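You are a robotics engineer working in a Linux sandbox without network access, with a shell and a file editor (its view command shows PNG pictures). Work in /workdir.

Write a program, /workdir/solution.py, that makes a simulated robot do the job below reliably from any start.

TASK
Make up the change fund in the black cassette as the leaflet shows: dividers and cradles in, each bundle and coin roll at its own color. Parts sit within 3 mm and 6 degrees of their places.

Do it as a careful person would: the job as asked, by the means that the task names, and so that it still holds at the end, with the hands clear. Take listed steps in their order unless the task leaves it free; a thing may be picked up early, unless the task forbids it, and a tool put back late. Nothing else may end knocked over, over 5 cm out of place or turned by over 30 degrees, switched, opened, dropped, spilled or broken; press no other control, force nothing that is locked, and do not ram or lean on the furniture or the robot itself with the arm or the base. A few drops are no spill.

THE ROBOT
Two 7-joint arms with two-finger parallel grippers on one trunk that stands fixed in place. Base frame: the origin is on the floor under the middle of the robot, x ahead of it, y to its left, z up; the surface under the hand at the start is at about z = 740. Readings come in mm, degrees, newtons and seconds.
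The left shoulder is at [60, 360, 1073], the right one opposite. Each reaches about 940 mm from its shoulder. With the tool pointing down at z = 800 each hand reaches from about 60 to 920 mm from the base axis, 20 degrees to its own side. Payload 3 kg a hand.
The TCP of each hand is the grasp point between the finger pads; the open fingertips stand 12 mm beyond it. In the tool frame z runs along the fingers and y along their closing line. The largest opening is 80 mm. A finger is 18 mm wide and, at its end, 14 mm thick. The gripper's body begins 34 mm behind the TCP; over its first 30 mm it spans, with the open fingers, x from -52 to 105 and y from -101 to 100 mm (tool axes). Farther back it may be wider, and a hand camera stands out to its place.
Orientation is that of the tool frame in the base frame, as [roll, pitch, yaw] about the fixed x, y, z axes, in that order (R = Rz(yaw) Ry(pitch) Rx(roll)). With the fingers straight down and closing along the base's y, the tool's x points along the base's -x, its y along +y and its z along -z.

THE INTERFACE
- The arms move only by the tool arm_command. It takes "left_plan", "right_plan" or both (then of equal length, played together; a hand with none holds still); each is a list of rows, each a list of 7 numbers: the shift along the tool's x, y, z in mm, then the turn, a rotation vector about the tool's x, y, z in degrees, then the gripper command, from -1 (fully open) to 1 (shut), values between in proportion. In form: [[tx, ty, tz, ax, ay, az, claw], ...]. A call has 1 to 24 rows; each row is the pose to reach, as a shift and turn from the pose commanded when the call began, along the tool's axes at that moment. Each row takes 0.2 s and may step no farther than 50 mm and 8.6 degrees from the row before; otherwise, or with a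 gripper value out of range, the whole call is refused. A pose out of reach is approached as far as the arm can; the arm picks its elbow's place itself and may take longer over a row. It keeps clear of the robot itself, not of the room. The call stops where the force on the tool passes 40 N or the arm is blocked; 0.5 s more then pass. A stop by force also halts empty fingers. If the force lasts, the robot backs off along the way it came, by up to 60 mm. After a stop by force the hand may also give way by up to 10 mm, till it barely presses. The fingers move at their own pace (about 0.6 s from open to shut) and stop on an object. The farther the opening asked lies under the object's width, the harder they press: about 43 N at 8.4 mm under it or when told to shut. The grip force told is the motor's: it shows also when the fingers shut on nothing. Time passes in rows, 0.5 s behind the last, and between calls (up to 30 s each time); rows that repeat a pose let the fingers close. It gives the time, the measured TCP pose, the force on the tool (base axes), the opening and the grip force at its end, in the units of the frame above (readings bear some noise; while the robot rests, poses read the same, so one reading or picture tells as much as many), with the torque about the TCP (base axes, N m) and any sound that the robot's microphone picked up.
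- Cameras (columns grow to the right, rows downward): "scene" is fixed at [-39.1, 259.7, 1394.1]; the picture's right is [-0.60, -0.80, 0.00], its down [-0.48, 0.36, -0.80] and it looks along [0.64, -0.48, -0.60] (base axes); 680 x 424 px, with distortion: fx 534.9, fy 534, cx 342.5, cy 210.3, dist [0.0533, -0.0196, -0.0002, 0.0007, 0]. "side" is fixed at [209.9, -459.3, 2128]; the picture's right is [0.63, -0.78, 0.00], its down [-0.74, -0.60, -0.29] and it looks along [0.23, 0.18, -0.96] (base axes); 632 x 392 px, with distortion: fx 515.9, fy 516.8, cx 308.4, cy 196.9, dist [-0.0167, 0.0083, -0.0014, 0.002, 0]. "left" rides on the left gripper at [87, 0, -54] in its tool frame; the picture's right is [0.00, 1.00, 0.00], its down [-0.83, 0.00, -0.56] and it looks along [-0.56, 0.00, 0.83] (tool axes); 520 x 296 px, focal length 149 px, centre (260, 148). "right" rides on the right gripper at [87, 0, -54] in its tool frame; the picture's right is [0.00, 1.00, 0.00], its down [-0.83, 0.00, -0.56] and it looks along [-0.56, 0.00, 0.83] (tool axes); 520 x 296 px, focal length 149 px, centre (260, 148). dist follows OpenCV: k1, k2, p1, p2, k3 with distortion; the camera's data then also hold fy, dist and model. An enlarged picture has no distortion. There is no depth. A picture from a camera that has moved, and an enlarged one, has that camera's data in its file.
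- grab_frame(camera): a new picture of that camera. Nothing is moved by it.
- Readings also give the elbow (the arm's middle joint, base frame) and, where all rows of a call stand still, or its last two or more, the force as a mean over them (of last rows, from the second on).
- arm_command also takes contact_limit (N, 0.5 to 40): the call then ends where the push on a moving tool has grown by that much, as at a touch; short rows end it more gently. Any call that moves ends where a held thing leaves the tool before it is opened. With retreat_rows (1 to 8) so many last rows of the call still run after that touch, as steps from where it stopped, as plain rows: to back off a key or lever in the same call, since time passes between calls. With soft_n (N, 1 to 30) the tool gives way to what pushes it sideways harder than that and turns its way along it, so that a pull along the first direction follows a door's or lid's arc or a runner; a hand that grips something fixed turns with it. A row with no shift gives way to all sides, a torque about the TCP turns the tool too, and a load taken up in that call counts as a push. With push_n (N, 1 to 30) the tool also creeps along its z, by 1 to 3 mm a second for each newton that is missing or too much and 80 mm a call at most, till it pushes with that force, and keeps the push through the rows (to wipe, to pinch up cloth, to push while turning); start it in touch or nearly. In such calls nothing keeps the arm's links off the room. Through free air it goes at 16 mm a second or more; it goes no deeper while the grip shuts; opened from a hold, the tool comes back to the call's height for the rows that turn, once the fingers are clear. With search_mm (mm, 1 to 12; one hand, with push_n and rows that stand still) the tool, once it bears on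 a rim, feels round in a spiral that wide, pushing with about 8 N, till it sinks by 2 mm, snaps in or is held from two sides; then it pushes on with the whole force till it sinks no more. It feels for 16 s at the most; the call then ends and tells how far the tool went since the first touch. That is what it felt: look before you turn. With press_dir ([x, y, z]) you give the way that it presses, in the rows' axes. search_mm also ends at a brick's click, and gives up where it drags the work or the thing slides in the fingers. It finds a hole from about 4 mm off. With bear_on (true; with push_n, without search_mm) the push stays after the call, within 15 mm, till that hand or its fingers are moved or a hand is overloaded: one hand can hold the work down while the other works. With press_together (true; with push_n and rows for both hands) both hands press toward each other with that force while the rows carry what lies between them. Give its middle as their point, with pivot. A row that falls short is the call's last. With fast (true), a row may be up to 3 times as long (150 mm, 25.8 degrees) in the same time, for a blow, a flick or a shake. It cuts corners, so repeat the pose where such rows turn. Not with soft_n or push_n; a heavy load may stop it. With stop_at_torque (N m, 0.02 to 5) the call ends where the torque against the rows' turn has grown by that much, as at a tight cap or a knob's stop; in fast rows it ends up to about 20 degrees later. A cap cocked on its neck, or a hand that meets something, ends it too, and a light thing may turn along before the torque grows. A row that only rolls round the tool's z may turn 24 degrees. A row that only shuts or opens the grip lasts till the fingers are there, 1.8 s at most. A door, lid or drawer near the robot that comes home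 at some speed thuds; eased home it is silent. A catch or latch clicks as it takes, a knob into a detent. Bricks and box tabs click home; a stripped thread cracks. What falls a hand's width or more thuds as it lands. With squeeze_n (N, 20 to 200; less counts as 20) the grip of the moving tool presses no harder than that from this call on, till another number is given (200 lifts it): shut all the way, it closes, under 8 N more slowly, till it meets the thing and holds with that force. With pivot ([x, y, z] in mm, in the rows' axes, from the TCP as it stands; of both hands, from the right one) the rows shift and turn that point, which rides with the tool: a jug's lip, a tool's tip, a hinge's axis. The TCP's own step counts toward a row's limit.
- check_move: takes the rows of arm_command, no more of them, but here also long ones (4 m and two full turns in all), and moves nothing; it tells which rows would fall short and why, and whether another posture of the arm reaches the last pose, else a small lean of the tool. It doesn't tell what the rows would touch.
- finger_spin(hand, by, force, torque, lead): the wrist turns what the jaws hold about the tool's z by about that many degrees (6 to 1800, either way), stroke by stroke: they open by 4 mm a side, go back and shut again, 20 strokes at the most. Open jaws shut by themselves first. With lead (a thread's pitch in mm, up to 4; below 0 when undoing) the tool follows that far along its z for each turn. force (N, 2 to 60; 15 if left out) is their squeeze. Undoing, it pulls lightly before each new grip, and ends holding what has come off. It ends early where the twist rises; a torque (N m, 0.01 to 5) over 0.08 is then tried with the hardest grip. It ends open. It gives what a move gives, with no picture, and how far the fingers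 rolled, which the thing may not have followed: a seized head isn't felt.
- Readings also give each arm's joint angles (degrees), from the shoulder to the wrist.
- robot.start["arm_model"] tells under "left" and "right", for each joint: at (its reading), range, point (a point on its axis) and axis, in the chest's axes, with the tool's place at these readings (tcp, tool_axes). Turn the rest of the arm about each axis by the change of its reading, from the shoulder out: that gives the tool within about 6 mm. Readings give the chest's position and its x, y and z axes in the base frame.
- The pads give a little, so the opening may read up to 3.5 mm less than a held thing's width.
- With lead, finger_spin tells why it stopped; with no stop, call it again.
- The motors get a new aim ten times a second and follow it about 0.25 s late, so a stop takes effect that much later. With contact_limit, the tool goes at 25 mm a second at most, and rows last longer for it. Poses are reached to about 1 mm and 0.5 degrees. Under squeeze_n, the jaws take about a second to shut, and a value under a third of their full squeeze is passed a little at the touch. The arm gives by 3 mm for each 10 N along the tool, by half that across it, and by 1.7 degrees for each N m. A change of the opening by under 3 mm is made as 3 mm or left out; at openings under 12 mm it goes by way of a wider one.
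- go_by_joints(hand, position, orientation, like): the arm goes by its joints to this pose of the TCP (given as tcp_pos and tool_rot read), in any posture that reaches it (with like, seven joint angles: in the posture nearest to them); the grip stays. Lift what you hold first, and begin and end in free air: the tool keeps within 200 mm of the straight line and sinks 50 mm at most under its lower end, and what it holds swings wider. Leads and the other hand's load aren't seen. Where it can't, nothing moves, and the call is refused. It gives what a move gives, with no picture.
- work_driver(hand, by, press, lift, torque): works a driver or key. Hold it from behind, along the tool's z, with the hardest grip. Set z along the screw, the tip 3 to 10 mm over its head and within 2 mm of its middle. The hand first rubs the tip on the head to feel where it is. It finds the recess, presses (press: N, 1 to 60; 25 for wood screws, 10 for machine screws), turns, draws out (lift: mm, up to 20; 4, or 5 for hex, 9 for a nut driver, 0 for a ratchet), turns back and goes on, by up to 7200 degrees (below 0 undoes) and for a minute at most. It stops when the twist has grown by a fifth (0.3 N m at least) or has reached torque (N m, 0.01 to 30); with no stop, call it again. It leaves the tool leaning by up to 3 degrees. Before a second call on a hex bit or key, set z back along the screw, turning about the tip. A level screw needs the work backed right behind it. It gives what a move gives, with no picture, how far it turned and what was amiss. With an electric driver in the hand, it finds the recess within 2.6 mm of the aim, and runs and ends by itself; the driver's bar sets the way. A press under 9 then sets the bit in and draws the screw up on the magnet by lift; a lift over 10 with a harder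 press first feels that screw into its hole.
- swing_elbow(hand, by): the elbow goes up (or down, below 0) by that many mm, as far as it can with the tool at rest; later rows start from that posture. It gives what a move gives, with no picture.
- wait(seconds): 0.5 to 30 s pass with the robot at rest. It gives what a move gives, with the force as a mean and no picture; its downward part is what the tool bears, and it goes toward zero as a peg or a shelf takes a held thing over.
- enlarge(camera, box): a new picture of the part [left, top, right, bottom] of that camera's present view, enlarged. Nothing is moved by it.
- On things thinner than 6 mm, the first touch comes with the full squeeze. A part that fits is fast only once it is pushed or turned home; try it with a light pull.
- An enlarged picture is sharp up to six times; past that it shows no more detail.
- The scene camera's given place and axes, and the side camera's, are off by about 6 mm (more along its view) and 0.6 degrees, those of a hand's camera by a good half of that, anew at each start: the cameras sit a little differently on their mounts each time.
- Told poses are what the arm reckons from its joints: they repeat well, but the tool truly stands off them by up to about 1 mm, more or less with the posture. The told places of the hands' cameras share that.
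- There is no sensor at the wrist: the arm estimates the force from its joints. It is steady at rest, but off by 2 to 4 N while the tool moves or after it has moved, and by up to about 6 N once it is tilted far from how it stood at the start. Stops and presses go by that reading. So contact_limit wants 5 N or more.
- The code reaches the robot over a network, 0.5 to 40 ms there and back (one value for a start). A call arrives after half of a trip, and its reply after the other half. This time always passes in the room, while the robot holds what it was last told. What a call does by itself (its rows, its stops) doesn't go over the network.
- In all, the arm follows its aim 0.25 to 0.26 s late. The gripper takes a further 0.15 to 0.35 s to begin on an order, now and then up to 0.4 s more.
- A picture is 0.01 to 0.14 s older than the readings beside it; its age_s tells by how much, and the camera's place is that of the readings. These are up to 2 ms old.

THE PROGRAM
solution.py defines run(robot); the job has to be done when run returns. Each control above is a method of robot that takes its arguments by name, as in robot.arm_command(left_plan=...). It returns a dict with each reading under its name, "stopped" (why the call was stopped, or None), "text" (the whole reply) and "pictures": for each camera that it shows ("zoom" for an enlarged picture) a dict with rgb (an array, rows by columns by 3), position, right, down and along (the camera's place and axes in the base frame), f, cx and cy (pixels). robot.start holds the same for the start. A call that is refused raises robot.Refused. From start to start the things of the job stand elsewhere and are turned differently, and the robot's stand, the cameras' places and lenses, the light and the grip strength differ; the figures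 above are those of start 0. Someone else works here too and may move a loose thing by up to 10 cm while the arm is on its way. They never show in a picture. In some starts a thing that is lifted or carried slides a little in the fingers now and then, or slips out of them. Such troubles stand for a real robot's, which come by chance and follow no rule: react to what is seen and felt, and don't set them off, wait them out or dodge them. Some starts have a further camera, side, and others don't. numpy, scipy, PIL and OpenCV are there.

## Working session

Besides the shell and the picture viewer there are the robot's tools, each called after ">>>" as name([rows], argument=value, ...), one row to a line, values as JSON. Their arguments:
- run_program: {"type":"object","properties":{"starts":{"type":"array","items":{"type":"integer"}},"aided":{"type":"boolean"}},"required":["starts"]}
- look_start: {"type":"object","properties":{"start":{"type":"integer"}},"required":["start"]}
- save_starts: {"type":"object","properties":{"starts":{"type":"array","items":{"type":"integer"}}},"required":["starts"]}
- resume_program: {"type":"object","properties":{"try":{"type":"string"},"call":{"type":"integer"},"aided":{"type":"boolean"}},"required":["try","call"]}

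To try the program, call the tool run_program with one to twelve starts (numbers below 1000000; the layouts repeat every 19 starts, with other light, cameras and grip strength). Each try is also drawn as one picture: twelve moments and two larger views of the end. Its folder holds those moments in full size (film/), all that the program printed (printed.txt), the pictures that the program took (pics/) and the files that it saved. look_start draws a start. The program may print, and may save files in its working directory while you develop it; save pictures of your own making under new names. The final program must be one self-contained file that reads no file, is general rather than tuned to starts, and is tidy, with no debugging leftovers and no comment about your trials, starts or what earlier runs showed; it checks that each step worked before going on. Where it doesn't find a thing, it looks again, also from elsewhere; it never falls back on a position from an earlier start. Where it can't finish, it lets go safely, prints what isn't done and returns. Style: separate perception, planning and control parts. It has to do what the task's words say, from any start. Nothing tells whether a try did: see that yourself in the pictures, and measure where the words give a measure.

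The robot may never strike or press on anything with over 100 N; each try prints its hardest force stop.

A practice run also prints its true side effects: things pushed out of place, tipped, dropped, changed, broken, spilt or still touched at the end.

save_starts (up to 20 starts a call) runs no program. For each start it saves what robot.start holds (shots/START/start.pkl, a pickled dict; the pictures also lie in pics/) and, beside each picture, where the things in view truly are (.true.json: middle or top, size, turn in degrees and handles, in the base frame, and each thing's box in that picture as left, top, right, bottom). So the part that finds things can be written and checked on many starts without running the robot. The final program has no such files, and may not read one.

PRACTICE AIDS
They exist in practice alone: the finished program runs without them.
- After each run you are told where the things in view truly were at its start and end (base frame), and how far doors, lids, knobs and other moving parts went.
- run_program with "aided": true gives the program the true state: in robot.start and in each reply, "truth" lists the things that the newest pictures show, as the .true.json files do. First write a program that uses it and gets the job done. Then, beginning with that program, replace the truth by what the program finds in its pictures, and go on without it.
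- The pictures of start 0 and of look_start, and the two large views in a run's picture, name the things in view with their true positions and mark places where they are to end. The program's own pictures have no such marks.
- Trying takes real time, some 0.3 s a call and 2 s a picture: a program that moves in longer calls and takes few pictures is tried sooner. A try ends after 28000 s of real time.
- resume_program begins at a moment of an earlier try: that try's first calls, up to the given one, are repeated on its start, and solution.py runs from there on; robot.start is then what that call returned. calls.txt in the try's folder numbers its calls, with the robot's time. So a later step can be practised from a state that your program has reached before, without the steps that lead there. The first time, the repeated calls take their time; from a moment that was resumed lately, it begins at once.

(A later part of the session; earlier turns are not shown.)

```bash
cd /workdir; cat dbg.py off.py lg.sh mont.py t3.py
```

```text
import pickle as _pickle
np.set_printoptions(precision=2, suppress=True, linewidth=220, legacy='1.25')
def log(*a):
    line = ' '.join([f"{log.time:6.1f}", *[str(round(float(x), 2) if isinstance(x, (float, np.floating)) else np.array(x) if isinstance(x, tuple) else x) for x in a]])
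    if log.recording:
        with open('log.txt', 'a') as f: f.write(line + '\n')
    else: print(line)
log.time = 0
log.pictures = -2
log.recording = True
def euler(fr): return np.r_[fr[:3,3],Rotation.from_matrix(fr[:3,:3]).as_euler('xyz',degrees=True)].round(1)
def show(fit, ref=None):
    return fit and f"q={fit.quality:.2f} s={fit.support:.2f} c={fit.color:.2f} {euler(fit.frame) if ref is None else departure(fit.frame, ref).round(1)}"
def _describe(t):
    return dict(kind=t.shape.kind, color=t.shape.color, size=t.shape.size, frame=t.frame, place=t.place, seated=t.seated)
def record(tag, views, scene, part=None, extra=None):
    if not log.recording: return
    with open('cases.pkl', 'ab') as f:
        _pickle.dump(dict(tag=tag, t=log.time, extra=extra, views=[dict(picture=v.index, told=v.told, tool=v.tool, opening=v.opening,
                          mount_error=v.camera.mount_error, table=v.camera.table_color) for v in views],
                          part=None if part is None else scene.parts.index(part), parts=[_describe(p) for p in scene.parts],
                          fixed=[_describe(t) for t in (scene.cassette, scene.leaflet, scene.rack)]), f)
from core import *
import dev, json, time, glob, os, pickle
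from mont import mont
np.set_printoptions(precision=2,suppress=True,linewidth=200)
MOUNT=pose_from_axes([86.5,0,-53.5],np.array([[0,1,0],[-.829,0,-.5592],[-.5592,0,.829]]).T)
def view(f,cam,op=80):
    c=dev.load(f); v=View(c,cam,np.eye(4),op); v.tool=v.told@inverse(MOUNT)
    if cam.table_color is None: cam.table_color=measure_table_color(v)
    return v
def overlay(v,items,s=2,things=()):
    im=(255*(np.clip(v.rgb[:,:,::-1],0,255)/255.)**.75); im[~v.open_area]*=.7
    im=cv2.resize(im.astype(np.uint8),None,fx=s,fy=s,interpolation=cv2.INTER_CUBIC)
    for sh,fr in items:
        eye=transform(inverse(fr),v.eye); ok=sh.edges.facing(eye)
        if sh.kind!='roll': ok&=~blocked(sh.edges.points,eye,sh.boxes,-.6)
        P=transform(fr,sh.edges.points[ok]); P=P[~hidden_by(things,P,v.eye)]
        for u,w in (v.project(P)+.5)*s:
            if 1<u<im.shape[1]-1 and 1<w<im.shape[0]-1: im[int(w-.5):int(w-.5)+2,int(u-.5):int(u-.5)+2]=(0,255,255) if sh.color not in('yellow','orange') else (255,255,0)
    return im
def fmt(fr): return str(np.r_[fr[:3,3],Rotation.from_matrix(fr[:3,:3]).as_euler('xyz',degrees=True)].round(2))
log.recording=False
_shapes={}
def shape_of(d):
    k=(d['kind'],d['color'],round(d['size'][1]))
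    if k not in _shapes:
        _shapes[k]=rack_shape(round(d['size'][1]/38)) if k[0]=='rack' else globals()[k[0]+'_shape'](*([k[1]] if k[1] else []))
    return _shapes[k]
def cases(run):
    pics=[f for f in sorted(glob.glob(f'runs/{run}/pics/*.png'),key=lambda f:int(f.split('/')[-1].split('_')[0])) if '/000_' not in f]
    with open(glob.glob(f'runs/{run}/**/cases.pkl',recursive=True)[0],'rb') as f:
        while True:
            try: c=pickle.load(f)
            except EOFError: return
            for v in c['views']: v['file']=pics[v['picture']-1]
            yield c
def revive(c):
    V=[]
    for d in c['views']:
        v=View(dev.load(d['file']),Camera(d['table'],d['mount_error']),d['tool'],d['opening']); v.file=d['file']
        assert np.abs(v.told-d['told']).max()<.2,d['file']
        V.append(v)
    sc=Scene(); mk=lambda d:Thing(shape_of(d),d['frame'],d['place'],d['seated'])
    sc.cassette,sc.leaflet,sc.rack=map(mk,c['fixed']); sc.parts=[mk(d) for d in c['parts']]
    return V,sc,(None if c['part'] is None else sc.parts[c['part']])
class FakeRobot:
    start=pickle.load(open('shots/0/start.pkl','rb'))
def arms(): return [Arm(FakeRobot,s) for s in('left','right')]
#!/bin/bash
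# lg.sh run t0 t1 [extra exclude]
grep -v -E "settle|opening [0-9.]+ [0-9.]+ \[|  cassette q|locate cassette${4:+|$4}" runs/$1/log.txt | awk -v a=${2:-0} -v b=${3:-99999} '$1>=a && $1<=b' | sed -e 's/the force on the tool changed by as much.*/contact/' -e 's/stopped in row/row/' -e 's/  */ /g' -e 's/\[ /[/g' | cut -c1-${W:-170}
import cv2,sys,numpy as np
def mont(fs,out,cols=2,w=700,rot=False,gain=1.0):
    ims=[]
    for f in fs:
        im=cv2.imread(f) if isinstance(f,str) else f
        if rot: im=im[::-1,::-1]
        h=int(w*296/520)
        s=min(w/im.shape[1],h/im.shape[0])
        im=cv2.resize(im,None,fx=s,fy=s,interpolation=cv2.INTER_CUBIC)
        if gain!=1: im=(255*(im/255.)**(1/gain)).astype(np.uint8)
        c=np.zeros((h,w,3),np.uint8); c[:min(h,im.shape[0]),:min(w,im.shape[1])]=im[:h,:w]
        if isinstance(f,str): cv2.putText(c,f.split('/')[-1],(3,12),0,.4,(255,255,0),1)
        ims.append(c)
    while len(ims)%cols: ims.append(ims[0]*0)
    cv2.imwrite(out,np.vstack([np.hstack(ims[i:i+cols]) for i in range(0,len(ims),cols)]))
if __name__=='__main__':
    mont(sys.argv[5:],sys.argv[1],int(sys.argv[2]),int(sys.argv[3]),False,float(sys.argv[4]))
from off import *
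c=[c for c in cases('013_start0') if c['tag']=='review'][0]
V,sc,p=revive(c); m=sc.matcher(V,p)
g=pose((547,38,767),-Z*1)
a=better(*m.fits([g],ANYHOW)); b=better(*m.fits(turned_over(a.frame),ANYHOW)); print(show(a),show(b))
ims=[]
for f in (a,b):
    for v in V: ims.append(overlay(v,[(p.shape,f.frame)],2,m.things))
mont(ims,'v/a.png',3,660); print(V[0].rgb.shape,V[0].focal)
```

View /workdir/v/a.png

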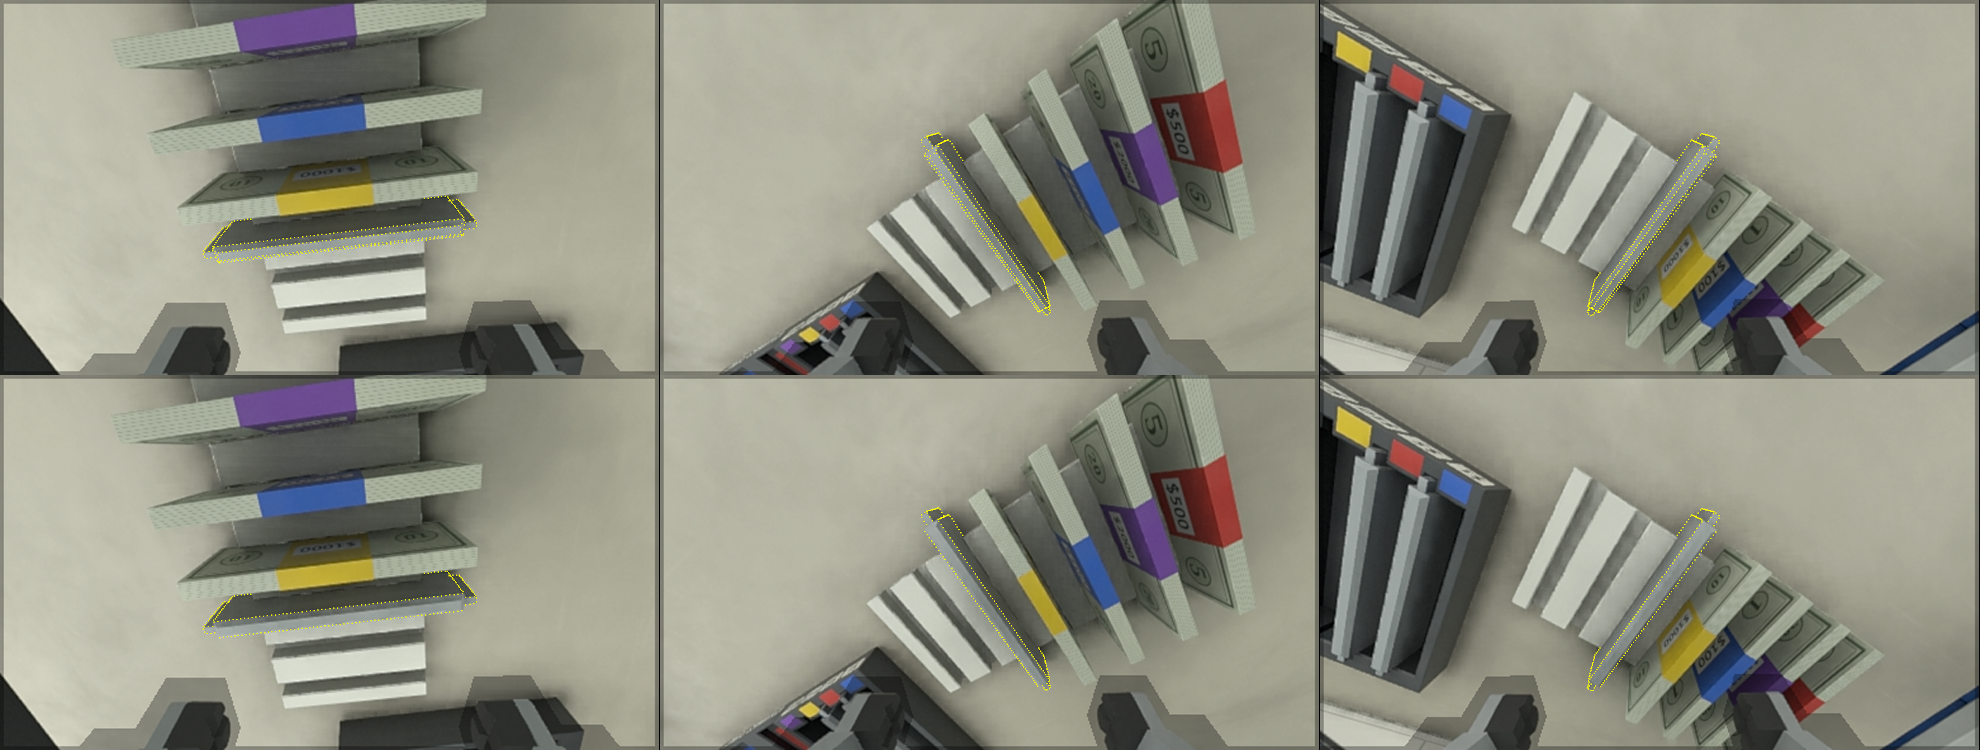

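View /workdir/start0/pics/000_scene.png

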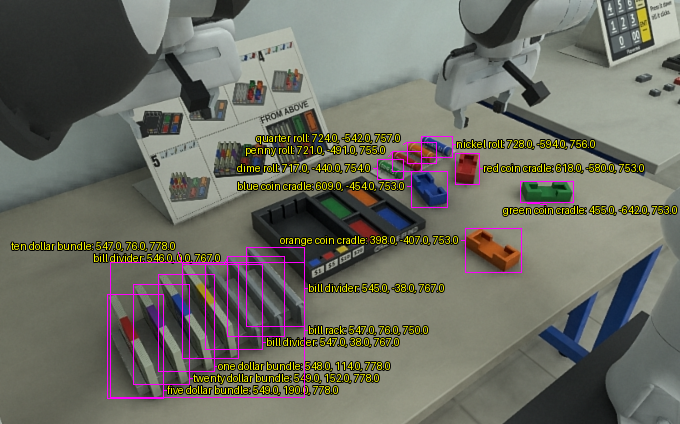

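```bash
cd /workdir; W=150 ./lg.sh 013_start8 0 99999 | head -230
```

```text
 26.4 calibrated [724.23 -180.33 739.79 -0. 0.11 -0.41] [-0.92 -2.2 4.88 0.23 0.14 0.13]
 26.4 leaflet q=0.47 s=0.47 c=0.83 [925.6 -198.4 739.6 -0.4 32.7 4.1]
 31.5 survey blue bundle q=0.93 s=0.93 c=1.00 [601.2 148.7 776.8 -0.6 -0. 3.5]
 31.5 survey red bundle q=0.89 s=0.89 c=0.98 [596.7 225.8 776.1 0.8 0.1 3.4]
 31.5 survey yellow bundle q=1.00 s=1.00 c=1.00 [603.6 110.7 778. 0. 0. 3.4]
 31.5 survey purple bundle q=0.96 s=0.96 c=0.99 [599.1 187.3 777.2 0.5 0. 3.5]
 31.5 survey divider q=0.69 s=0.69 c=0.80 [610.2 -3.3 767.1 -0. 0. 3.5]
 31.5 survey divider q=0.65 s=0.65 c=0.93 [607.9 34.9 767.1 0. -0.1 3.4]
 31.5 survey divider q=0.62 s=0.62 c=1.00 [611.1 71.5 767.4 -0.1 0. 0.7]
 59.6 calibrated [724.79 -180.27 739.23 0.05 0.08 -0.04] [-0.36 2.47 -1.34 0.38 -0.17 -0.17]
 59.6 leaflet q=0.48 s=0.48 c=1.00 [910.5 -211.9 740. -0. 33. 5.7]
 64.9 survey orange cradle q=0.85 s=0.85 c=1.00 [667.6 -411.2 753.7 0.4 -0. -74.3]
 64.9 survey green cradle q=0.89 s=0.89 c=0.97 [624.9 -682.6 752.3 0.5 0.5 -58.8]
 64.9 survey blue cradle q=0.94 s=0.94 c=1.00 [534.7 -294. 752.8 0.1 -0.1 27.7]
 64.9 survey red cradle q=0.82 s=0.82 c=0.89 [961.6 -319.7 753.2 0.3 -0.1 16.3]
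 64.9 survey orange roll q=0.85 s=0.85 c=1.00 [818. -523.6 757.3 -0. 0. 4. ]
 64.9 survey blue roll q=0.94 s=0.94 c=0.91 [827.8 -572.7 755.9 -0. -0. 6.8]
 64.9 survey red roll q=0.95 s=0.95 c=1.00 [816.7 -472.1 754.8 -0. -0.1 4.7]
 64.9 survey green roll q=0.85 s=0.85 c=1.00 [1041.9 -308.2 749.2 0. -0. 15.9]
 64.9 == divider
 64.9 pick left [-45. 0. 21.] [0. 0. -1.] cost 0.9 opening 24.0
 78.6 track divider q=0.89 s=0.89 c=1.00 [0.6 -0.2 0.2 0.1 0.2 -0. ]
 87.9 in hand q=0.94 s=0.94 c=1.00 [724.8 -105.4 835.3 -0. -0.2 0. ] [0.21 0.53 -1.08 -0.06 -0.32 -0.02]
 91.6 stop: row 6 (left hand): contact
 91.6 sunk [0.15 -0.25 30.15 0.04 -0.18 0.1 ]
 94.5 in hand q=0.94 s=0.94 c=1.00 [725. -105.3 836.2 0.1 -1.6 -0.5] [0.5 0.33 0.13 -0.11 -1.57 0.23]
 100.0 stop: row 17 (left hand): contact
 100.0 sunk [-0.39 -0.16 1.46 -0.09 0.16 -0.13]
 103.6 track divider q=0.97 s=0.97 c=1.00 [0.1 -0.1 0.4 0.1 -0.1 -0. ]
 103.6 result divider [1.83 0.18]
 103.6 == divider
 103.6 pick left [-20. 0. 21.] [0. 0. -1.] cost 0.3 opening 24.0
 107.6 track divider q=0.87 s=0.87 c=1.00 [1.1 0. 0.1 0.1 -0. -0. ]
 116.2 in hand q=0.89 s=0.89 c=1.00 [724.5 -75.8 835.1 -0.1 0.1 -0.2] [0.49 0.7 -1.02 0.34 0.05 0.04]
 121.4 sunk [0.38 0.01 0.96 -0.15 -0.04 0.26]
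 125.2 track divider q=0.92 s=0.92 c=1.00 [0.1 -0.6 0.4 -0.4 -0.2 -0.2]
 125.2 result divider [1.77 0.55]
 125.2 == divider
 125.2 pick right [0. 0. 19.29] [0. 0. -1.] cost 2.0 opening 36.1
 139.4 track divider q=0.50 s=0.50 c=1.00 [-4.5 0.9 -2.4 0.8 -1.5 0.6]
 139.4 SETBACK it is not where it was seen
 156.9 track blue bundle q=0.86 s=0.86 c=1.00 [0.3 -0.7 1.9 0.8 0.2 0. ]
 156.9 track yellow bundle q=0.88 s=0.88 c=1.00 [0.4 -1. 0.8 -0.6 -0. -0. ]
 156.9 track purple bundle q=0.88 s=0.88 c=1.00 [0.2 -1.2 1.4 -0.1 0.3 -0. ]
 156.9 explored divider q=0.83 s=0.83 c=0.88 [606.3 72.3 767.7 0.1 -0.1 -176.6]
 156.9 pick left [64. -0. 19.29] [-0. 0. -1.] cost 3.5 opening 36.1
 166.9 track divider q=0.82 s=0.82 c=1.00 [-0.1 -0.1 -0.4 0.4 -0.1 -0. ]
 176.3 in hand q=0.65 s=0.65 c=0.88 [722. -134. 829.6 -0.1 0.2 179.7] [1.71 0.41 -0.54 0.1 -0.44 -0.04]
 176.3 slid q=0.69 s=0.69 c=1.00 [719.5 -135.2 828.3 -0.3 -10.2 179.2] [-0.3 -0.18 -10.28 -0.1 9.97 0.55]
 176.3 SETBACK it cannot be put in as it is held
 176.3 set down [490. -90. 771.43]
 183.3 stop: row 6 (left hand): contact
 202.3 explored divider q=0.82 s=0.82 c=1.00 [522. -146.3 762.4 -0.2 0.1 -60.1]
 202.3 pick left [-64. 0. 21.] [0. 0. -1.] cost 1.5 opening 28.0
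 215.8 track divider q=0.95 s=0.95 c=1.00 [-0.3 -0.2 -0. 0. -0.2 -0.4]
 224.7 in hand q=0.95 s=0.95 c=1.00 [723.8 -134.3 829.9 -0.2 0.2 -0.9] [0.73 0.35 -0.94 0.14 -0.04 0.19]
 227.8 stop: row 7 (left hand): contact
 227.8 sunk [-0.17 -0.39 27.23 -0.04 -0.27 0.13]
 230.6 in hand q=0.95 s=0.95 c=1.00 [725.8 -134.2 831.5 0.4 -2.4 -0.5] [-0.12 0.43 0.5 -0.13 -2.59 0.39]
 235.6 sunk [0.12 -0.01 1.01 0. 0.05 -0.07]
 239.5 track divider q=0.93 s=0.93 c=1.00 [-0.5 0.1 0.4 -0. 0.4 0. ]
 239.5 result divider [1.21 0.38]
 239.5 == orange cradle
 239.5 pick right [27. 0. 11.] [0. 0. -1.] cost 0.0 opening 56.0
 249.9 track orange cradle q=0.81 s=0.81 c=1.00 [0.5 0.2 -1.3 0.3 0.2 1.1]
 260.1 in hand q=0.84 s=0.84 c=1.00 [770.9 -274.4 795.9 -0. -0.1 -0.8] [0.22 -0.03 -0.22 0. -0.22 0.3 ]
 263.9 sunk [0.18 -0.01 0.12 0.11 -0.03 0.11]
 267.4 track orange cradle q=0.79 s=0.79 c=1.00 [0.1 -0.3 -0.2 0.3 -0.6 -0.1]
 267.4 result orange cradle [0.26 0.68]
 267.4 == green cradle
 267.4 pick right [27. 0. 11.] [0. 0. -1.] cost 0.0 opening 56.0
 272.4 track green cradle q=0.85 s=0.85 c=1.00 [0.1 -0.4 -0. -0.4 -0.3 0.3]
 283.2 in hand q=0.85 s=0.85 c=0.91 [772.3 -207.3 803.7 0.3 0. 0.1] [0.48 -0.03 -0.02 0.04 0.12 -0.12]
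 286.5 sunk [0.31 -0.24 -0.3 0.33 -0.01 0.02]
 289.8 track green cradle q=0.77 s=0.77 c=1.00 [0. -0.1 0.1 0. -0.2 0. ]
 289.8 result green cradle [0.44 0.4 ]
 289.8 == blue cradle
 289.8 pick right [27. 0. 11.] [0. 0. -1.] cost 0.0 opening 56.0
 293.5 track blue cradle q=0.73 s=0.73 c=1.00 [-0.1 -0.1 -0.4 0.4 -0.4 0.1]
 301.4 in hand q=0.88 s=0.88 c=1.00 [676.4 -275.5 809.8 0.1 0.6 -0.3] [-0.66 0.07 -0.09 0.03 0.6 0.42]
 304.6 sunk [0.74 0.3 0.17 0.09 -0.05 -0.05]
 308.3 track blue cradle q=0.74 s=0.74 c=1.00 [-0.5 -0.2 -0.5 0.1 -0.4 0. ]
 308.3 result blue cradle [0.51 0.7 ]
 308.3 == red cradle
 327.4 track green roll q=0.15 s=0.36 c=0.22 [-2.2 -0.5 1.8 0.9 1. -2.1]
 327.4 explored red cradle q=0.63 s=0.63 c=1.00 [941.7 -180.9 784.1 129.7 -32.5 -130.5]
 327.4 explored green roll q=0.88 s=0.88 c=0.90 [812.4 -421. 752.2 53.6 -0.5 6.4]
 327.4 SETBACK there is no room to take it
 327.4 == orange roll
 327.4 pick right [0. 0. 1.62] [0. 0. -1.] cost 0.0 opening 33.76
 341.4 track orange roll q=0.95 s=0.95 c=1.00 [5.2 1.5 -0.5 0.1 0.4 2.4]
 341.4 pick right [0. 0. 1.62] [0. 0. -1.] cost 0.0 opening 36.76
 344.0 track orange roll q=0.90 s=0.90 c=1.00 [-0. 0. -0. 0.2 -0.1 0. ]
 353.1 in hand q=0.53 s=0.53 c=0.96 [772.4 -275.3 813.6 -0.1 0.5 0.3] [0.69 -0. -0.51 0. 0.14 0.04]
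 353.1 slid q=0.55 s=0.55 c=0.96 [772.3 -275.3 813.7 -0.1 0.4 0.3] [0.74 -0.01 -0.59 -0. 0.09 0.02]
 356.6 sunk [0.24 -0.21 -0.41 -0.19 0.33 0.32]
 361.0 track orange roll q=0.38 s=0.92 c=0.21 [-0.6 0.8 0.6 0.1 0.3 0.1]
 361.0 SETBACK it does not seem to sit right
 373.0 explored orange roll None
 379.1 survey orange roll q=0.79 s=0.79 c=1.00 [1046.6 -345.1 757.5 0. 0. 13.1]
 381.9 survey orange roll q=0.70 s=0.70 c=0.95 [1054. -348.7 757.4 -0. -0. 10.3]
 385.8 survey orange roll q=0.56 s=0.59 c=0.75 [1020.7 -147.6 757.5 -0. 0. 20.3]
 389.8 survey orange roll None
 394.1 survey orange roll q=0.65 s=0.70 c=0.73 [984.2 -130.2 752.8 0. -0. 26.2]
 398.5 survey orange roll q=0.82 s=0.82 c=0.95 [1036.2 -409.5 757.4 0. -0. -19. ]
 398.5 SETBACK there is no room to take it
 398.5 == green roll
 398.5 pick right [0. 0. 4.8] [0. 0. -1.] cost 0.0 opening 34.4
 405.9 track green roll q=0.80 s=0.80 c=0.80 [0.1 0.9 1. -0.1 0.6 -0.5]
 414.4 in hand q=0.51 s=0.51 c=0.85 [772.5 -207.9 860.5 0.3 0.3 0.3] [0.46 -0.26 -1.09 -0. 0.36 -0.12]
 414.4 slid q=0.67 s=0.67 c=1.00 [754.1 -208.4 862.6 0.3 -27.3 -0. ] [20.81 -0.63 -2.96 0.01 -27.28 0.06]
 414.4 SETBACK it cannot be put in as it is held
 414.4 set down [460. -90. 741.06]
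 419.4 stop: row 3 (right hand): contact
 433.1 explored green roll q=0.81 s=0.81 c=0.81 [456.6 -93.3 749.2 -150. -0.5 -179.7]
 433.1 pick right [0. 0. 4.8] [-0. 0. -1.] cost 0.0 opening 34.4
 440.9 track green roll q=0.87 s=0.87 c=0.90 [-0.7 -0.1 0.7 -0.1 0.4 -0.3]
 449.6 in hand q=0.52 s=0.52 c=0.92 [773.7 -207.7 859. -0.1 0. 179.8] [-0.39 -0.12 0.22 0. -0.28 -0.02]
 449.6 slid q=0.52 s=0.52 c=0.92 [773.7 -207.7 859. -0.1 0. 179.8] [-0.39 -0.12 0.22 0. -0.28 -0.02]
 454.1 sunk [0.4 -0.05 0.83 0.02 0.37 0.31]
 458.3 track green roll q=0.16 s=0.79 c=0.00 [0.5 -0.2 0.2 -0. -0.1 -0.4]
 458.3 SETBACK it does not seem to sit right
 470.1 explored green roll None
 476.7 survey green roll q=0.90 s=0.90 c=0.93 [1046. -307.7 754.4 0. -0.1 16.4]
 476.7 SETBACK there is no room to take it
 476.7 == blue roll
 476.7 pick right [0. 0. 4.16] [0.12 0. -0.99] cost 1.05 opening 37.7
 484.5 track blue roll q=0.83 s=0.83 c=0.95 [1.3 -1.5 -0.8 -0. 0.1 -0.5]
 493.4 in hand q=0.58 s=0.58 c=0.91 [674.3 -275.9 812.5 0.3 0.3 0.1] [1.38 0.02 -1.22 0. 0.39 0.03]
 493.4 slid q=0.58 s=0.58 c=0.91 [674.3 -275.9 812.5 0.3 0.3 0.1] [1.38 0.02 -1.22 0. 0.39 0.03]
 497.4 stop: row 8 (right hand): contact
 497.4 sunk [-0.15 -0.55 0.45 0.02 0.18 0.06]
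 500.7 track blue roll q=0.55 s=0.90 c=0.41 [0.1 0.3 0.6 0. 0.5 0. ]
 500.7 result blue roll [1.5 0.65]
 500.7 == red roll
 500.7 pick right [0. 0. 4.22] [0. 0. -1.] cost 0.0 opening 35.55
 504.3 track red roll q=0.84 s=0.84 c=1.00 [1.1 0.9 -0.6 0.1 0.3 1.7]
 513.4 in hand q=0.61 s=0.61 c=0.93 [675.5 -206.9 806.7 0.5 0.6 0.2] [1.37 -0.02 -1.05 -0. 0.56 0.03]
 513.4 slid q=0.62 s=0.62 c=0.93 [675.4 -206.9 806.8 0.5 0.6 0.2] [1.44 -0.02 -1.11 -0. 0.58 0.04]
 517.0 sunk [0.16 -0.1 -3.66 0.1 -0.14 0.02]
 520.3 track red roll q=0.69 s=0.69 c=0.84 [-2.9 0.6 -2. -0.1 -1.4 -0.1]
 520.3 SETBACK it does not seem to sit right
 532.4 explored red roll q=0.91 s=0.91 c=1.00 [678.4 -206.3 761.9 93. 0.7 0.1]
 532.4 SETBACK there is no room to take it
 532.4 == blue bundle
 532.4 pick left [0. 0. 29.] [0. 0. -1.] cost 0.0 opening 22.8
 546.5 track blue bundle q=0.90 s=0.90 c=1.00 [-9.8 -1.4 -0.1 -2.5 -0.2 -0. ]
 546.5 pick left [0. 0. 29.] [0. 0. -1.] cost 0.0 opening 22.8
 548.6 track blue bundle q=0.92 s=0.92 c=1.00 [0.4 1.4 -0.4 2.2 0.3 0. ]
 557.3 in hand q=0.97 s=0.97 c=1.00 [724.8 -62.1 871.1 -0. -0.1 -0.2] [0.47 0.11 0.06 0.11 -0.06 0.24]
 563.2 sunk [-0.14 -0.02 0.27 0.07 0. 0.16]
 566.9 track blue bundle q=0.95 s=0.95 c=1.00 [0.1 0.1 0.3 -0. 0.1 -0. ]
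 566.9 result blue bundle [0.44 0.2 ]
 566.9 == red bundle
 566.9 pick left [-20. 0. 29.] [0. 0. -1.] cost 0.3 opening 22.8
 571.2 track red bundle q=0.85 s=0.85 c=1.00 [-7.7 -1.5 0.2 0.3 -0.6 0. ]
 571.2 pick left [-20. 0. 29.] [0. 0. -1.] cost 0.3 opening 22.8
 573.4 track red bundle q=0.98 s=0.98 c=1.00 [-2.4 -1. 1.9 -1.2 0.3 -0. ]
 582.9 in hand q=0.98 s=0.98 c=1.00 [723.8 -90.4 861.3 -0.2 -0.1 -0.8] [0.15 0.28 -0.25 0.12 0.03 0.09]
 588.7 sunk [0.38 -0.35 0.09 -0.21 -0.1 0.1 ]
 592.8 track red bundle q=0.92 s=0.92 c=1.00 [1. -0.2 -0.4 0.2 -0.1 -0.2]
 592.8 result red bundle [1.53 0.3 ]
 592.8 == yellow bundle
 592.8 pick left [-45. 0. 29.] [0. 0. -1.] cost 0.9 opening 26.8
 597.0 track yellow bundle q=0.98 s=0.98 c=1.00 [-9.6 -0.2 -0.6 0.4 0.4 -0.1]
 597.0 pick left [-45. 0. 29.] [0. 0. -1.] cost 0.9 opening 26.8
 599.5 track yellow bundle q=1.00 s=1.00 c=1.00 [0. -0.2 0.4 -0. 0.1 0. ]
 608.5 in hand q=0.78 s=0.78 c=0.82 [723.5 -119.8 856.8 -0.1 -0.2 -0.6] [0.68 0.2 4.52 0.14 -0.05 0.07]
 608.5 slid q=0.83 s=0.83 c=0.94 [724.8 -119.8 858.9 -0.1 1.5 -0.6] [-1.54 0.23 1.08 0.11 1.69 0.08]
 614.7 sunk [-0.01 -0.09 0.85 0.11 0.23 0.09]
 618.4 track yellow bundle q=1.00 s=1.00 c=1.00 [-1.4 0.2 -0.1 -0.2 -0.2 -0.1]
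 618.4 result yellow bundle [2.02 0.18]
 618.4 == purple bundle
 618.4 pick left [-64. 0. 29.] [0. 0. -1.] cost 1.5 opening 26.8
 623.1 track purple bundle q=0.97 s=0.97 c=1.00 [-10.2 -0.8 -0.3 -0.4 -0.3 0.1]
 623.1 pick left [-64. 0. 29.] [0. 0. -1.] cost 1.5 opening 26.8
 625.7 track purple bundle q=0.99 s=0.99 c=1.00 [0.5 -0.2 0.2 -0.2 -0.3 -0.2]
 634.6 in hand q=0.73 s=0.73 c=1.00 [728.6 -148.8 885.3 -0.1 -0.6 -0.5] [-3.41 0.34 1.45 0.09 -0.32 -0.07]
 634.6 slid q=0.90 s=0.90 c=0.98 [724.9 -149.4 882.7 -0. 5.4 -0.9] [-3.01 0.11 -2.55 0.02 5.71 0.32]
 641.1 stop: row 20 (left hand): contact
 641.1 sunk [0.7 -0.11 4.13 0.06 -0.06 -0.05]
 644.8 in hand q=0.95 s=0.95 c=1.00 [728.1 -148.5 886.4 0.1 -1.5 -0.7] [-2.39 0.43 1.06 0.02 -1.42 0.29]
 650.8 stop: fell short miss [-1.04 0.26 -5.91 0.27 0.08 -0.23] F [0. -0.1 7.3] op 10.2
 650.8 sunk [0.59 0.26 2.97 -0.29 0.08 0.21]
 653.5 stop: fell short miss [1.32 -0.57 5.82 -0.1 0.08 -0. ] F [1.2 -1.2 -0.9] op 15.3
 653.5 SETBACK the left arm was stopped as it rose
 671.9 track red roll q=0.81 s=0.81 c=1.00 [0. -0.3 -0.6 1.5 -0.5 -0.2]
 671.9 explored purple bundle q=0.88 s=0.88 c=0.97 [722.4 -147.8 780.6 1.1 0.2 0.2]
 691.4 track divider q=0.85 s=0.92 c=0.72 [0.4 -0.1 -0.6 -1.3 -0.4 0.1]
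 691.4 FINAL divider [1.26 1.3 ]
 691.4 track divider q=0.84 s=0.84 c=0.80 [-0.1 1.8 -0.5 3.8 -0.5 -0.1]
 691.4 FINAL divider [1.78 3.46]
 691.4 track divider q=0.61 s=0.73 c=0.63 [6.8 -1.7 0.7 -5.7 -1. -0.1]
 691.4 FINAL divider [6.87 5.71]
 691.4 track orange cradle q=0.67 s=0.67 c=0.97 [0. 0.2 0.3 0.6 0.4 0.2]
 691.4 FINAL orange cradle [0.29 0.99]
 691.4 track green cradle q=0.72 s=0.72 c=0.91 [0. 0. 0.3 -0.2 0. -0.2]
 691.4 FINAL green cradle [0.43 0.26]
 691.4 track blue cradle q=0.68 s=0.68 c=1.00 [-0.1 -0.4 0.6 -0.8 0.2 0.3]
 691.4 FINAL blue cradle [0.57 0.78]
 691.4 track blue roll q=0.29 s=0.57 c=0.32 [10.8 -0.2 -0. 0.3 0.2 -0.1]
 691.4 FINAL blue roll [1.5 0.65]
 691.4 track blue bundle q=0.92 s=0.92 c=1.00 [0. 0.4 0.3 0.1 -0.3 -0.1]
 691.4 FINAL blue bundle [0.65 0.2 ]
 691.4 track red bundle q=0.82 s=0.82 c=1.00 [-0.7 0.3 0.7 -0.2 0.1 -0. ]
 691.4 FINAL red bundle [0.72 0.33]
 691.4 track yellow bundle q=0.90 s=0.90 c=1.00 [0.1 -1.3 -0.3 -1.9 -0.1 -0.4]
 691.4 FINAL yellow bundle [2.12 2.05]
 691.4 track purple bundle q=0.85 s=0.85 c=1.00 [-0.4 -0.5 0.4 -1.2 -0.4 -0.3]
 691.4 FINAL purple bundle [2.72 0.39]
```

```bash
cd /workdir; ls runs/013_start8; W=135 ./lg.sh 013_start15 0 99999 "FINAL|result" | head -190
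```

```text
calls.txt
cases.pkl
film
film.png
log.txt
pics
printed.txt
solution.py
 25.5 calibrated [774.85 -229.64 740.55 -0.01 -0.11 0. ] [-0.96 0.04 0.81 -0.15 0. -0.04]
 25.5 leaflet q=0.49 s=0.49 c=1.00 [1026.9 -278.6 739.4 0.5 33.5 2.2]
 30.0 survey blue bundle q=0.91 s=0.91 c=0.96 [697.2 154.3 778.4 1.1 -0.7 17.7]
 30.0 survey red bundle q=0.86 s=0.86 c=1.00 [673.5 226.3 777.5 0. 0.3 18.1]
 30.0 survey yellow bundle q=0.76 s=0.76 c=1.00 [709.1 118. 777.1 0.3 -0.6 17.8]
 30.0 survey purple bundle q=0.82 s=0.82 c=0.98 [685.2 190.5 777.7 0.7 0. 18. ]
 30.0 survey divider q=0.76 s=0.76 c=1.00 [720.1 82.6 767. -0. 0. 18. ]
 30.0 survey divider q=0.79 s=0.79 c=0.98 [744.2 8.8 767.1 0. -0. 18. ]
 30.0 survey divider q=0.69 s=0.69 c=1.00 [731.4 46. 766.8 -0. -0.3 18.4]
 57.7 calibrated [775.66 -229.63 739.94 0.07 -0.08 0.03] [0.72 2.48 3.27 -0.48 -0.15 -0.04]
 57.7 leaflet q=0.36 s=0.36 c=1.00 [1003.4 -182.5 740. -0. 32.9 -1. ]
 63.0 survey orange cradle q=0.82 s=0.82 c=1.00 [729.8 -432.2 753.2 0. -0.3 6. ]
 63.0 survey green cradle q=0.94 s=0.94 c=0.99 [689.6 -661.6 753. 0.1 -0.1 23.9]
 63.0 survey blue cradle q=0.97 s=0.97 c=1.00 [601.6 -394.7 752.8 -0.2 0. 42.4]
 63.0 survey red cradle q=0.82 s=0.82 c=1.00 [750.7 -566.9 753.3 0.1 -0.2 -0.2]
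 63.0 survey orange roll q=0.94 s=0.94 c=1.00 [885. -519.3 752.3 -0. 0.1 9. ]
 63.0 survey blue roll q=0.91 s=0.91 c=0.97 [892.7 -569.3 755.9 -0. -0. 11.8]
 63.0 survey red roll q=1.00 s=1.00 c=1.00 [880.2 -467.2 749.9 -0. -0. 9.7]
 63.0 survey green roll q=0.91 s=0.93 c=0.78 [866.7 -418.9 754.2 -0. -0.1 8.2]
 63.0 == divider
 63.0 pick right [-20. 0. 21.] [0. 0. -1.] cost 0.3 opening 16.0
 76.0 track divider q=0.93 s=0.93 c=1.00 [0.7 -1.4 0.3 0.1 -0.2 -0.1]
 84.9 in hand q=0.92 s=0.92 c=1.00 [774.3 -155.2 832.5 -0. 3.5 0.3] [-0.07 -0.42 0.89 -0.07 3.54 -0.02]
 90.3 stop: row 16 (right hand): contact
 90.3 sunk [0.2 0.28 1.05 -0.19 0.17 -0.03]
 93.9 track divider q=0.96 s=0.96 c=1.00 [0.1 0.4 -0.3 -0.1 0.3 0.1]
 93.9 == divider
 93.9 pick right [0. 0. 21.] [0. 0. -1.] cost 0.0 opening 24.0
 99.8 track divider q=0.93 s=0.93 c=1.00 [0.1 0.2 -0. 0.8 -0.3 -0.1]
 108.3 in hand q=0.98 s=0.98 c=1.00 [775. -125.3 835.3 0.6 0.4 0.2] [0.16 -0.12 -0.81 -0.08 0.5 -0.12]
 113.3 sunk [0.28 -0.04 0.83 0.15 0.08 0.16]
 117.1 track divider q=0.93 s=0.93 c=0.94 [0.8 -0. 0.4 -0.3 -1.7 -0.2]
 117.1 == divider
 117.1 pick right [0. 0. 21.] [0. 0. -1.] cost 0.0 opening 28.0
 122.3 track divider q=0.93 s=0.93 c=1.00 [1.6 -0.4 -0.6 0.8 -0.6 -0.5]
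 131.2 in hand q=0.97 s=0.97 c=1.00 [774.8 -184.2 831.9 0.1 1. 0. ] [0.52 -0.37 -1.69 0.1 1.13 0.07]
 136.2 sunk [0.52 0.1 0.88 0.2 0. -0. ]
 140.1 track divider q=0.91 s=0.91 c=0.94 [0.1 -0.2 0.9 -1.1 -0.9 0.1]
 140.1 == orange cradle
 140.1 pick right [-27. 0. 11.] [0. 0. -1.] cost 0.3 opening 56.0
 145.0 track orange cradle q=0.85 s=0.85 c=1.00 [0.3 -0.3 -0.7 0. -0.1 0.5]
 153.3 in hand q=0.92 s=0.92 c=1.00 [823.3 -324.2 800.1 -0.3 0.8 0. ] [0.06 -0.16 -0.8 0.02 0.89 0.15]
 156.5 sunk [0.78 0.28 0.84 -0.15 0.2 -0.02]
 160.2 track orange cradle q=0.89 s=0.89 c=1.00 [-0.2 0.2 -0.3 0.3 -0.3 0. ]
 160.2 == green cradle
 160.2 pick right [-27. 0. 11.] [0. 0. -1.] cost 0.3 opening 56.0
 164.6 track green cradle q=0.88 s=0.88 c=1.00 [-0.2 -0.3 0. 0.1 -0.2 -0. ]
 174.9 in hand q=0.93 s=0.93 c=1.00 [823.5 -256.7 803.7 -0. 3. 0.1] [0.4 -0.09 -0.82 0.01 2.91 -0.01]
 178.6 sunk [0.18 0.16 0.92 -0.1 0.08 -0.06]
 182.6 track green cradle q=0.87 s=0.87 c=1.00 [0.2 0.1 -1.2 0.2 -0.3 -0. ]
 182.6 == blue cradle
 182.6 pick right [27. 0. 11.] [0. 0. -1.] cost 0.0 opening 56.0
 186.3 track blue cradle q=0.77 s=0.77 c=1.00 [0.1 -0.5 0.1 0.1 0. -0. ]
 194.9 in hand q=0.95 s=0.95 c=1.00 [727.6 -324.6 809.3 -0.1 -0.1 -0.2] [0.29 -0.17 -0.01 -0. -0.04 0.27]
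 198.0 sunk [0.25 -0.09 0.04 -0.11 0.05 -0.15]
 202.0 track blue cradle q=0.83 s=0.83 c=1.00 [0.1 -0.1 -0.2 0.2 -0.2 -0.1]
 202.0 == red cradle
 202.0 pick right [27. 0. 11.] [0. 0. -1.] cost 0.0 opening 56.0
 206.6 track red cradle q=0.73 s=0.73 c=1.00 [-0.2 0.1 -0.3 0.1 0.3 -0.3]
 216.2 in hand q=0.88 s=0.88 c=1.00 [726.9 -257.2 810. 0. 0. -0.3] [0.41 -0.26 -0.58 0.05 -0.11 0.52]
 220.0 sunk [0.39 0.67 -0.13 0.17 0.07 0.06]
 223.6 track red cradle q=0.81 s=0.81 c=1.00 [0.1 -0.3 -0.6 -0.1 -0.4 -0. ]
 223.6 == orange roll
 223.6 pick right [0. 0. 8.05] [0.36 0. -0.93] cost 6.35 opening 33.76
 228.9 track orange roll q=0.81 s=0.81 c=1.00 [3.1 0.7 2.3 -0.2 0.9 1.2]
 237.0 in hand q=0.45 s=0.45 c=1.00 [831.7 -325.4 814.8 0. -1.2 0.2] [-7.46 -0.19 1.28 0.01 -1.2 0.14]
 237.0 slid q=0.65 s=0.65 c=1.00 [832.6 -325.2 816. 0. -2.6 0.3] [-8.62 0.01 0.45 0. -2.62 0.02]
 239.9 stop: row 5 (right hand): contact
 239.9 sunk [0.08 -0.12 9.51 0.18 -0.06 0.06]
 242.6 in hand q=0.81 s=0.81 c=1.00 [827.5 -325. 813.3 0.5 0.7 0.1] [-3.96 -0.47 1.3 0.02 0.88 0.2 ]
 242.6 SETBACK it cannot be put in as it is held
 242.6 set down [490. -120. 757.75]
 249.9 stop: row 11 (right hand): contact
 263.5 explored orange roll q=0.93 s=0.93 c=1.00 [486.6 -119.4 752.3 60.9 -0.5 -180. ]
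 263.5 pick right [0. 0. 5.62] [-0. 0. -1.] cost 3.2 opening 40.76
 271.9 track orange roll q=0.90 s=0.90 c=1.00 [0.3 -0.6 0.1 0. -0.4 0. ]
 281.3 in hand q=0.58 s=0.58 c=1.00 [823.5 -325.7 814.9 -0.3 -0.2 -179.9] [0.96 -0.05 -0.54 0. 0.31 -0.02]
 281.3 slid q=0.59 s=0.59 c=1.00 [823.4 -325.7 815. -0.3 -0.3 -179.9] [1.05 -0.05 -0.6 -0. 0.35 -0.01]
 284.8 sunk [0.51 0.36 0.45 0.08 0.33 0.12]
 288.8 track orange roll q=0.48 s=0.75 c=0.43 [1.9 -0.3 0.4 0.1 0.6 0.1]
 288.8 SETBACK it does not seem to sit right
 301.0 explored orange roll None
 306.9 survey orange roll None
 309.5 survey orange roll None
 313.2 survey orange roll q=0.38 s=0.61 c=0.43 [884.4 -283.3 752.4 -0. -0. 83.1]
 317.1 survey orange roll q=0.34 s=0.51 c=0.47 [890.2 -329.3 752.2 -0. -0. 62.2]
 320.9 survey orange roll None
 324.9 survey orange roll q=0.23 s=0.50 c=0.26 [882. -312.7 752.3 0. 0. 87.2]
 333.5 survey orange roll None
 336.2 survey orange roll q=0.75 s=0.75 c=0.91 [841.2 -379.2 752.3 -0. 0.1 -0.6]
 339.4 survey orange roll None
 343.1 survey orange roll None
 347.5 survey orange roll None
 351.1 survey orange roll None
 351.1 push [784.73 -378.63 762.73] [840.73 -379.18 762.73]
 383.7 track green roll q=0.87 s=0.87 c=0.87 [-0.2 1.5 -0.1 -4.2 -0.5 1.8]
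 383.7 track red roll q=0.49 s=0.49 c=0.88 [-1.4 -0.9 -0.7 7.1 1.6 -0.3]
 383.7 explored orange roll q=0.41 s=0.45 c=0.71 [848.4 -336.6 802.6 -37.5 -71.6 -178.2]
 383.7 explored red roll q=0.95 s=0.95 c=1.00 [875.4 -468.4 755.1 -77.1 -0.2 -170.1]
 394.0 survey orange roll None
 396.6 survey orange roll q=0.31 s=0.63 c=0.29 [882.7 -299.5 752.5 0. -0. 97.9]
 400.3 survey orange roll q=0.45 s=0.57 c=0.59 [882.9 -281.2 752.4 0. -0. 86.2]
 404.2 survey orange roll q=0.22 s=0.39 c=0.37 [893. -334. 752.4 0. 0. 54.7]
 407.9 survey orange roll None
 412.1 survey orange roll None
 420.4 survey orange roll None
 423.1 survey orange roll q=0.75 s=0.75 c=0.91 [843.4 -370. 757.3 -0. 0.1 0.1]
 427.1 survey orange roll None
 431.6 survey orange roll None
 435.9 survey orange roll None
 439.8 survey orange roll None
 439.8 SETBACK there is no room to take it
 439.8 == green roll
 439.8 pick right [0. 0. 5.81] [0.12 0. -0.99] cost 1.05 opening 27.4
 449.7 track green roll q=0.91 s=0.91 c=0.90 [-0.8 -0.3 1.3 0. 0.4 -0.1]
 458.2 in hand q=0.49 s=0.49 c=0.86 [823.5 -257.6 811. -0.1 -0.5 -0. ] [-0.43 -0.23 -0.07 -0. -0.22 -0.01]
 458.2 slid q=0.52 s=0.52 c=1.00 [798.9 -256.8 805.3 -0.1 26.8 -0.4] [22.21 0.55 3.59 -0.02 27.09 0.31]
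 461.6 sunk [-0.08 -0.35 0.45 -0.15 -0.11 -0.01]
 465.8 track green roll q=0.17 s=0.86 c=0.00 [-0.2 0.3 0.5 -0. 0.4 -0. ]
 465.8 SETBACK it does not seem to sit right
 478.1 explored green roll None
 484.3 survey green roll None
 486.8 survey green roll None
 490.4 survey green roll None
 494.0 survey green roll None
 497.7 survey green roll None
 501.6 survey green roll None
 509.9 survey green roll None
 512.5 survey green roll None
 515.3 survey green roll None
 519.0 survey green roll None
 523.2 survey green roll None
 526.9 survey green roll None
 544.1 explored green roll q=0.61 s=0.61 c=0.92 [1034.4 -283.2 813.7 173.4 25.1 12.3]
 544.1 SETBACK there is no room to take it
 544.1 == blue roll
 544.1 pick right [-22. 0. 5.58] [0.36 0. -0.93] cost 4.05 opening 37.7
 557.7 track blue roll q=0.85 s=0.85 c=1.00 [-0.4 -1.1 0.4 -0.1 1. -1.2]
 563.7 SETBACK the fingers missed it
 576.9 explored blue roll q=0.87 s=0.87 c=0.97 [892.8 -569.2 756.4 -33. 0.1 10. ]
 576.9 pick right [-22. 0. 5.58] [0.36 0. -0.93] cost 4.05 opening 37.7
 588.1 track blue roll q=0.89 s=0.89 c=1.00 [-0.6 -0.4 0.4 -0.1 0.1 -0.4]
 594.3 SETBACK the fingers missed it
 607.5 explored blue roll q=0.89 s=0.89 c=0.96 [893.7 -568.6 756. -62.4 0.2 -170.4]
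 607.5 pick right [22. -0. 5.58] [-0.36 0. -0.93] cost 4.05 opening 37.7
 619.1 track blue roll q=0.89 s=0.89 c=1.00 [-1.3 -0.8 0.9 -0.1 0.4 -0.6]
 625.4 SETBACK the fingers missed it
 638.6 explored blue roll q=0.84 s=0.84 c=0.95 [893.4 -568.8 756.4 -95.5 -0.2 -170.4]
 638.6 pick right [22. -0. 5.58] [-0.36 0. -0.93] cost 4.05 opening 37.7
 650.1 track blue roll q=0.86 s=0.86 c=1.00 [-1.1 -0.4 0.5 -0.1 0.2 -0.4]
 656.3 SETBACK the fingers missed it
 669.6 explored blue roll q=0.84 s=0.84 c=0.95 [893.6 -568.3 756.4 -64.2 0. -170.5]
 669.6 pick right [22. -0. 5.58] [-0.36 0. -0.93] cost 4.05 opening 37.7
 680.6 track blue roll q=0.81 s=0.81 c=0.97 [-0.5 -0.7 0.1 -0.1 0.2 -0.1]
 686.5 SETBACK the fingers missed it
 699.8 explored blue roll q=0.87 s=0.87 c=0.97 [893.8 -568.1 756.1 -109.9 0.1 -170.4]
 699.8 pick right [22. -0. 5.58] [-0.36 0. -0.93] cost 4.05 opening 37.7
 711.1 track blue roll q=0.92 s=0.92 c=1.00 [-1.2 -0.5 0.9 -0.1 0.3 -0.2]
 717.3 SETBACK the fingers missed it
 730.5 explored blue roll q=0.88 s=0.88 c=0.96 [893.5 -568.3 756.6 -150.1 -0.1 -170.5]
 730.5 pick right [22. -0. 5.58] [-0.36 0. -0.93] cost 4.05 opening 37.7
 741.8 track blue roll q=0.91 s=0.91 c=1.00 [-1.3 -0.5 0.4 -0. 0.1 -0.1]
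 747.8 SETBACK the fingers missed it
 760.9 explored blue roll q=0.85 s=0.85 c=0.96 [893.4 -568.3 756.6 -43.7 0.1 9.5]
 760.9 pick right [-22. 0. 5.58] [0.36 0. -0.93] cost 4.05 opening 37.7
 772.1 track blue roll q=0.86 s=0.86 c=1.00 [-0.7 -0.5 0.4 -0.1 0.2 -0.3]
 778.1 SETBACK the fingers missed it
 791.3 explored blue roll q=0.89 s=0.89 c=0.95 [893.4 -568.2 756.6 77. -0.1 -170.5]
 791.3 pick right [22. -0. 5.58] [-0.36 0. -0.93] cost 4.05 opening 37.7
 802.6 track blue roll q=0.90 s=0.90 c=1.00 [-1.1 -0.8 0.6 -0.1 0.2 -0.3]
 808.9 SETBACK the fingers missed it
 822.1 explored blue roll q=0.88 s=0.88 c=0.96 [893.7 -568.5 756.3 47.7 0.1 9.5]
 822.1 pick right [-22. 0. 5.58] [0.36 0. -0.93] cost 4.05 opening 37.7
 833.6 track blue roll q=0.91 s=0.91 c=1.00 [-1. -0.2 0.6 -0.1 0.1 0.4]
 839.8 SETBACK the fingers missed it
 839.8 == red roll
 839.8 pick right [0. 0. 6.05] [-0.24 0. -0.97] cost 2.1 opening 35.55
 843.1 track red roll q=0.87 s=0.87 c=1.00 [0.5 2.7 0.4 0.1 0.1 -0.8]
 851.7 in hand q=0.42 s=0.42 c=1.00 [727.7 -257.4 810. -0.2 0.3 -179.8] [-0.01 -0.25 -0.18 0. -0.22 0.01]
 851.7 slid q=0.49 s=0.49 c=0.82 [746. -257.3 806.1 -0.2 5.9 -179.9] [-16.35 -0.2 8.02 0.01 -5.85 0.11]
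 855.0 sunk [0.73 0.16 -0.07 0.3 0.13 0.23]
 859.0 track red roll q=0.50 s=0.85 c=0.38 [-0.6 0.2 0.5 0.1 0.3 0.1]
 859.0 SETBACK it does not seem to sit right
 871.5 explored red roll None
 878.6 survey red roll q=0.83 s=0.83 c=0.85 [1049. -396.4 749.8 -0. 0.1 12.3]
 878.6 SETBACK there is no room to take it
 878.6 == blue bundle
 878.6 pick left [-64. 0. 30.01] [0.12 0. -0.99] cost 2.55 opening 22.8
 892.6 track blue bundle q=0.98 s=0.98 c=1.00 [-0.4 -1.1 0.2 -1.1 -0.2 0.1]
 902.0 in hand q=0.72 s=0.72 c=1.00 [775.2 -110.4 852.6 -0.1 0. 0.2] [0.07 0.29 -1.24 0.04 0.61 -0.12]
```

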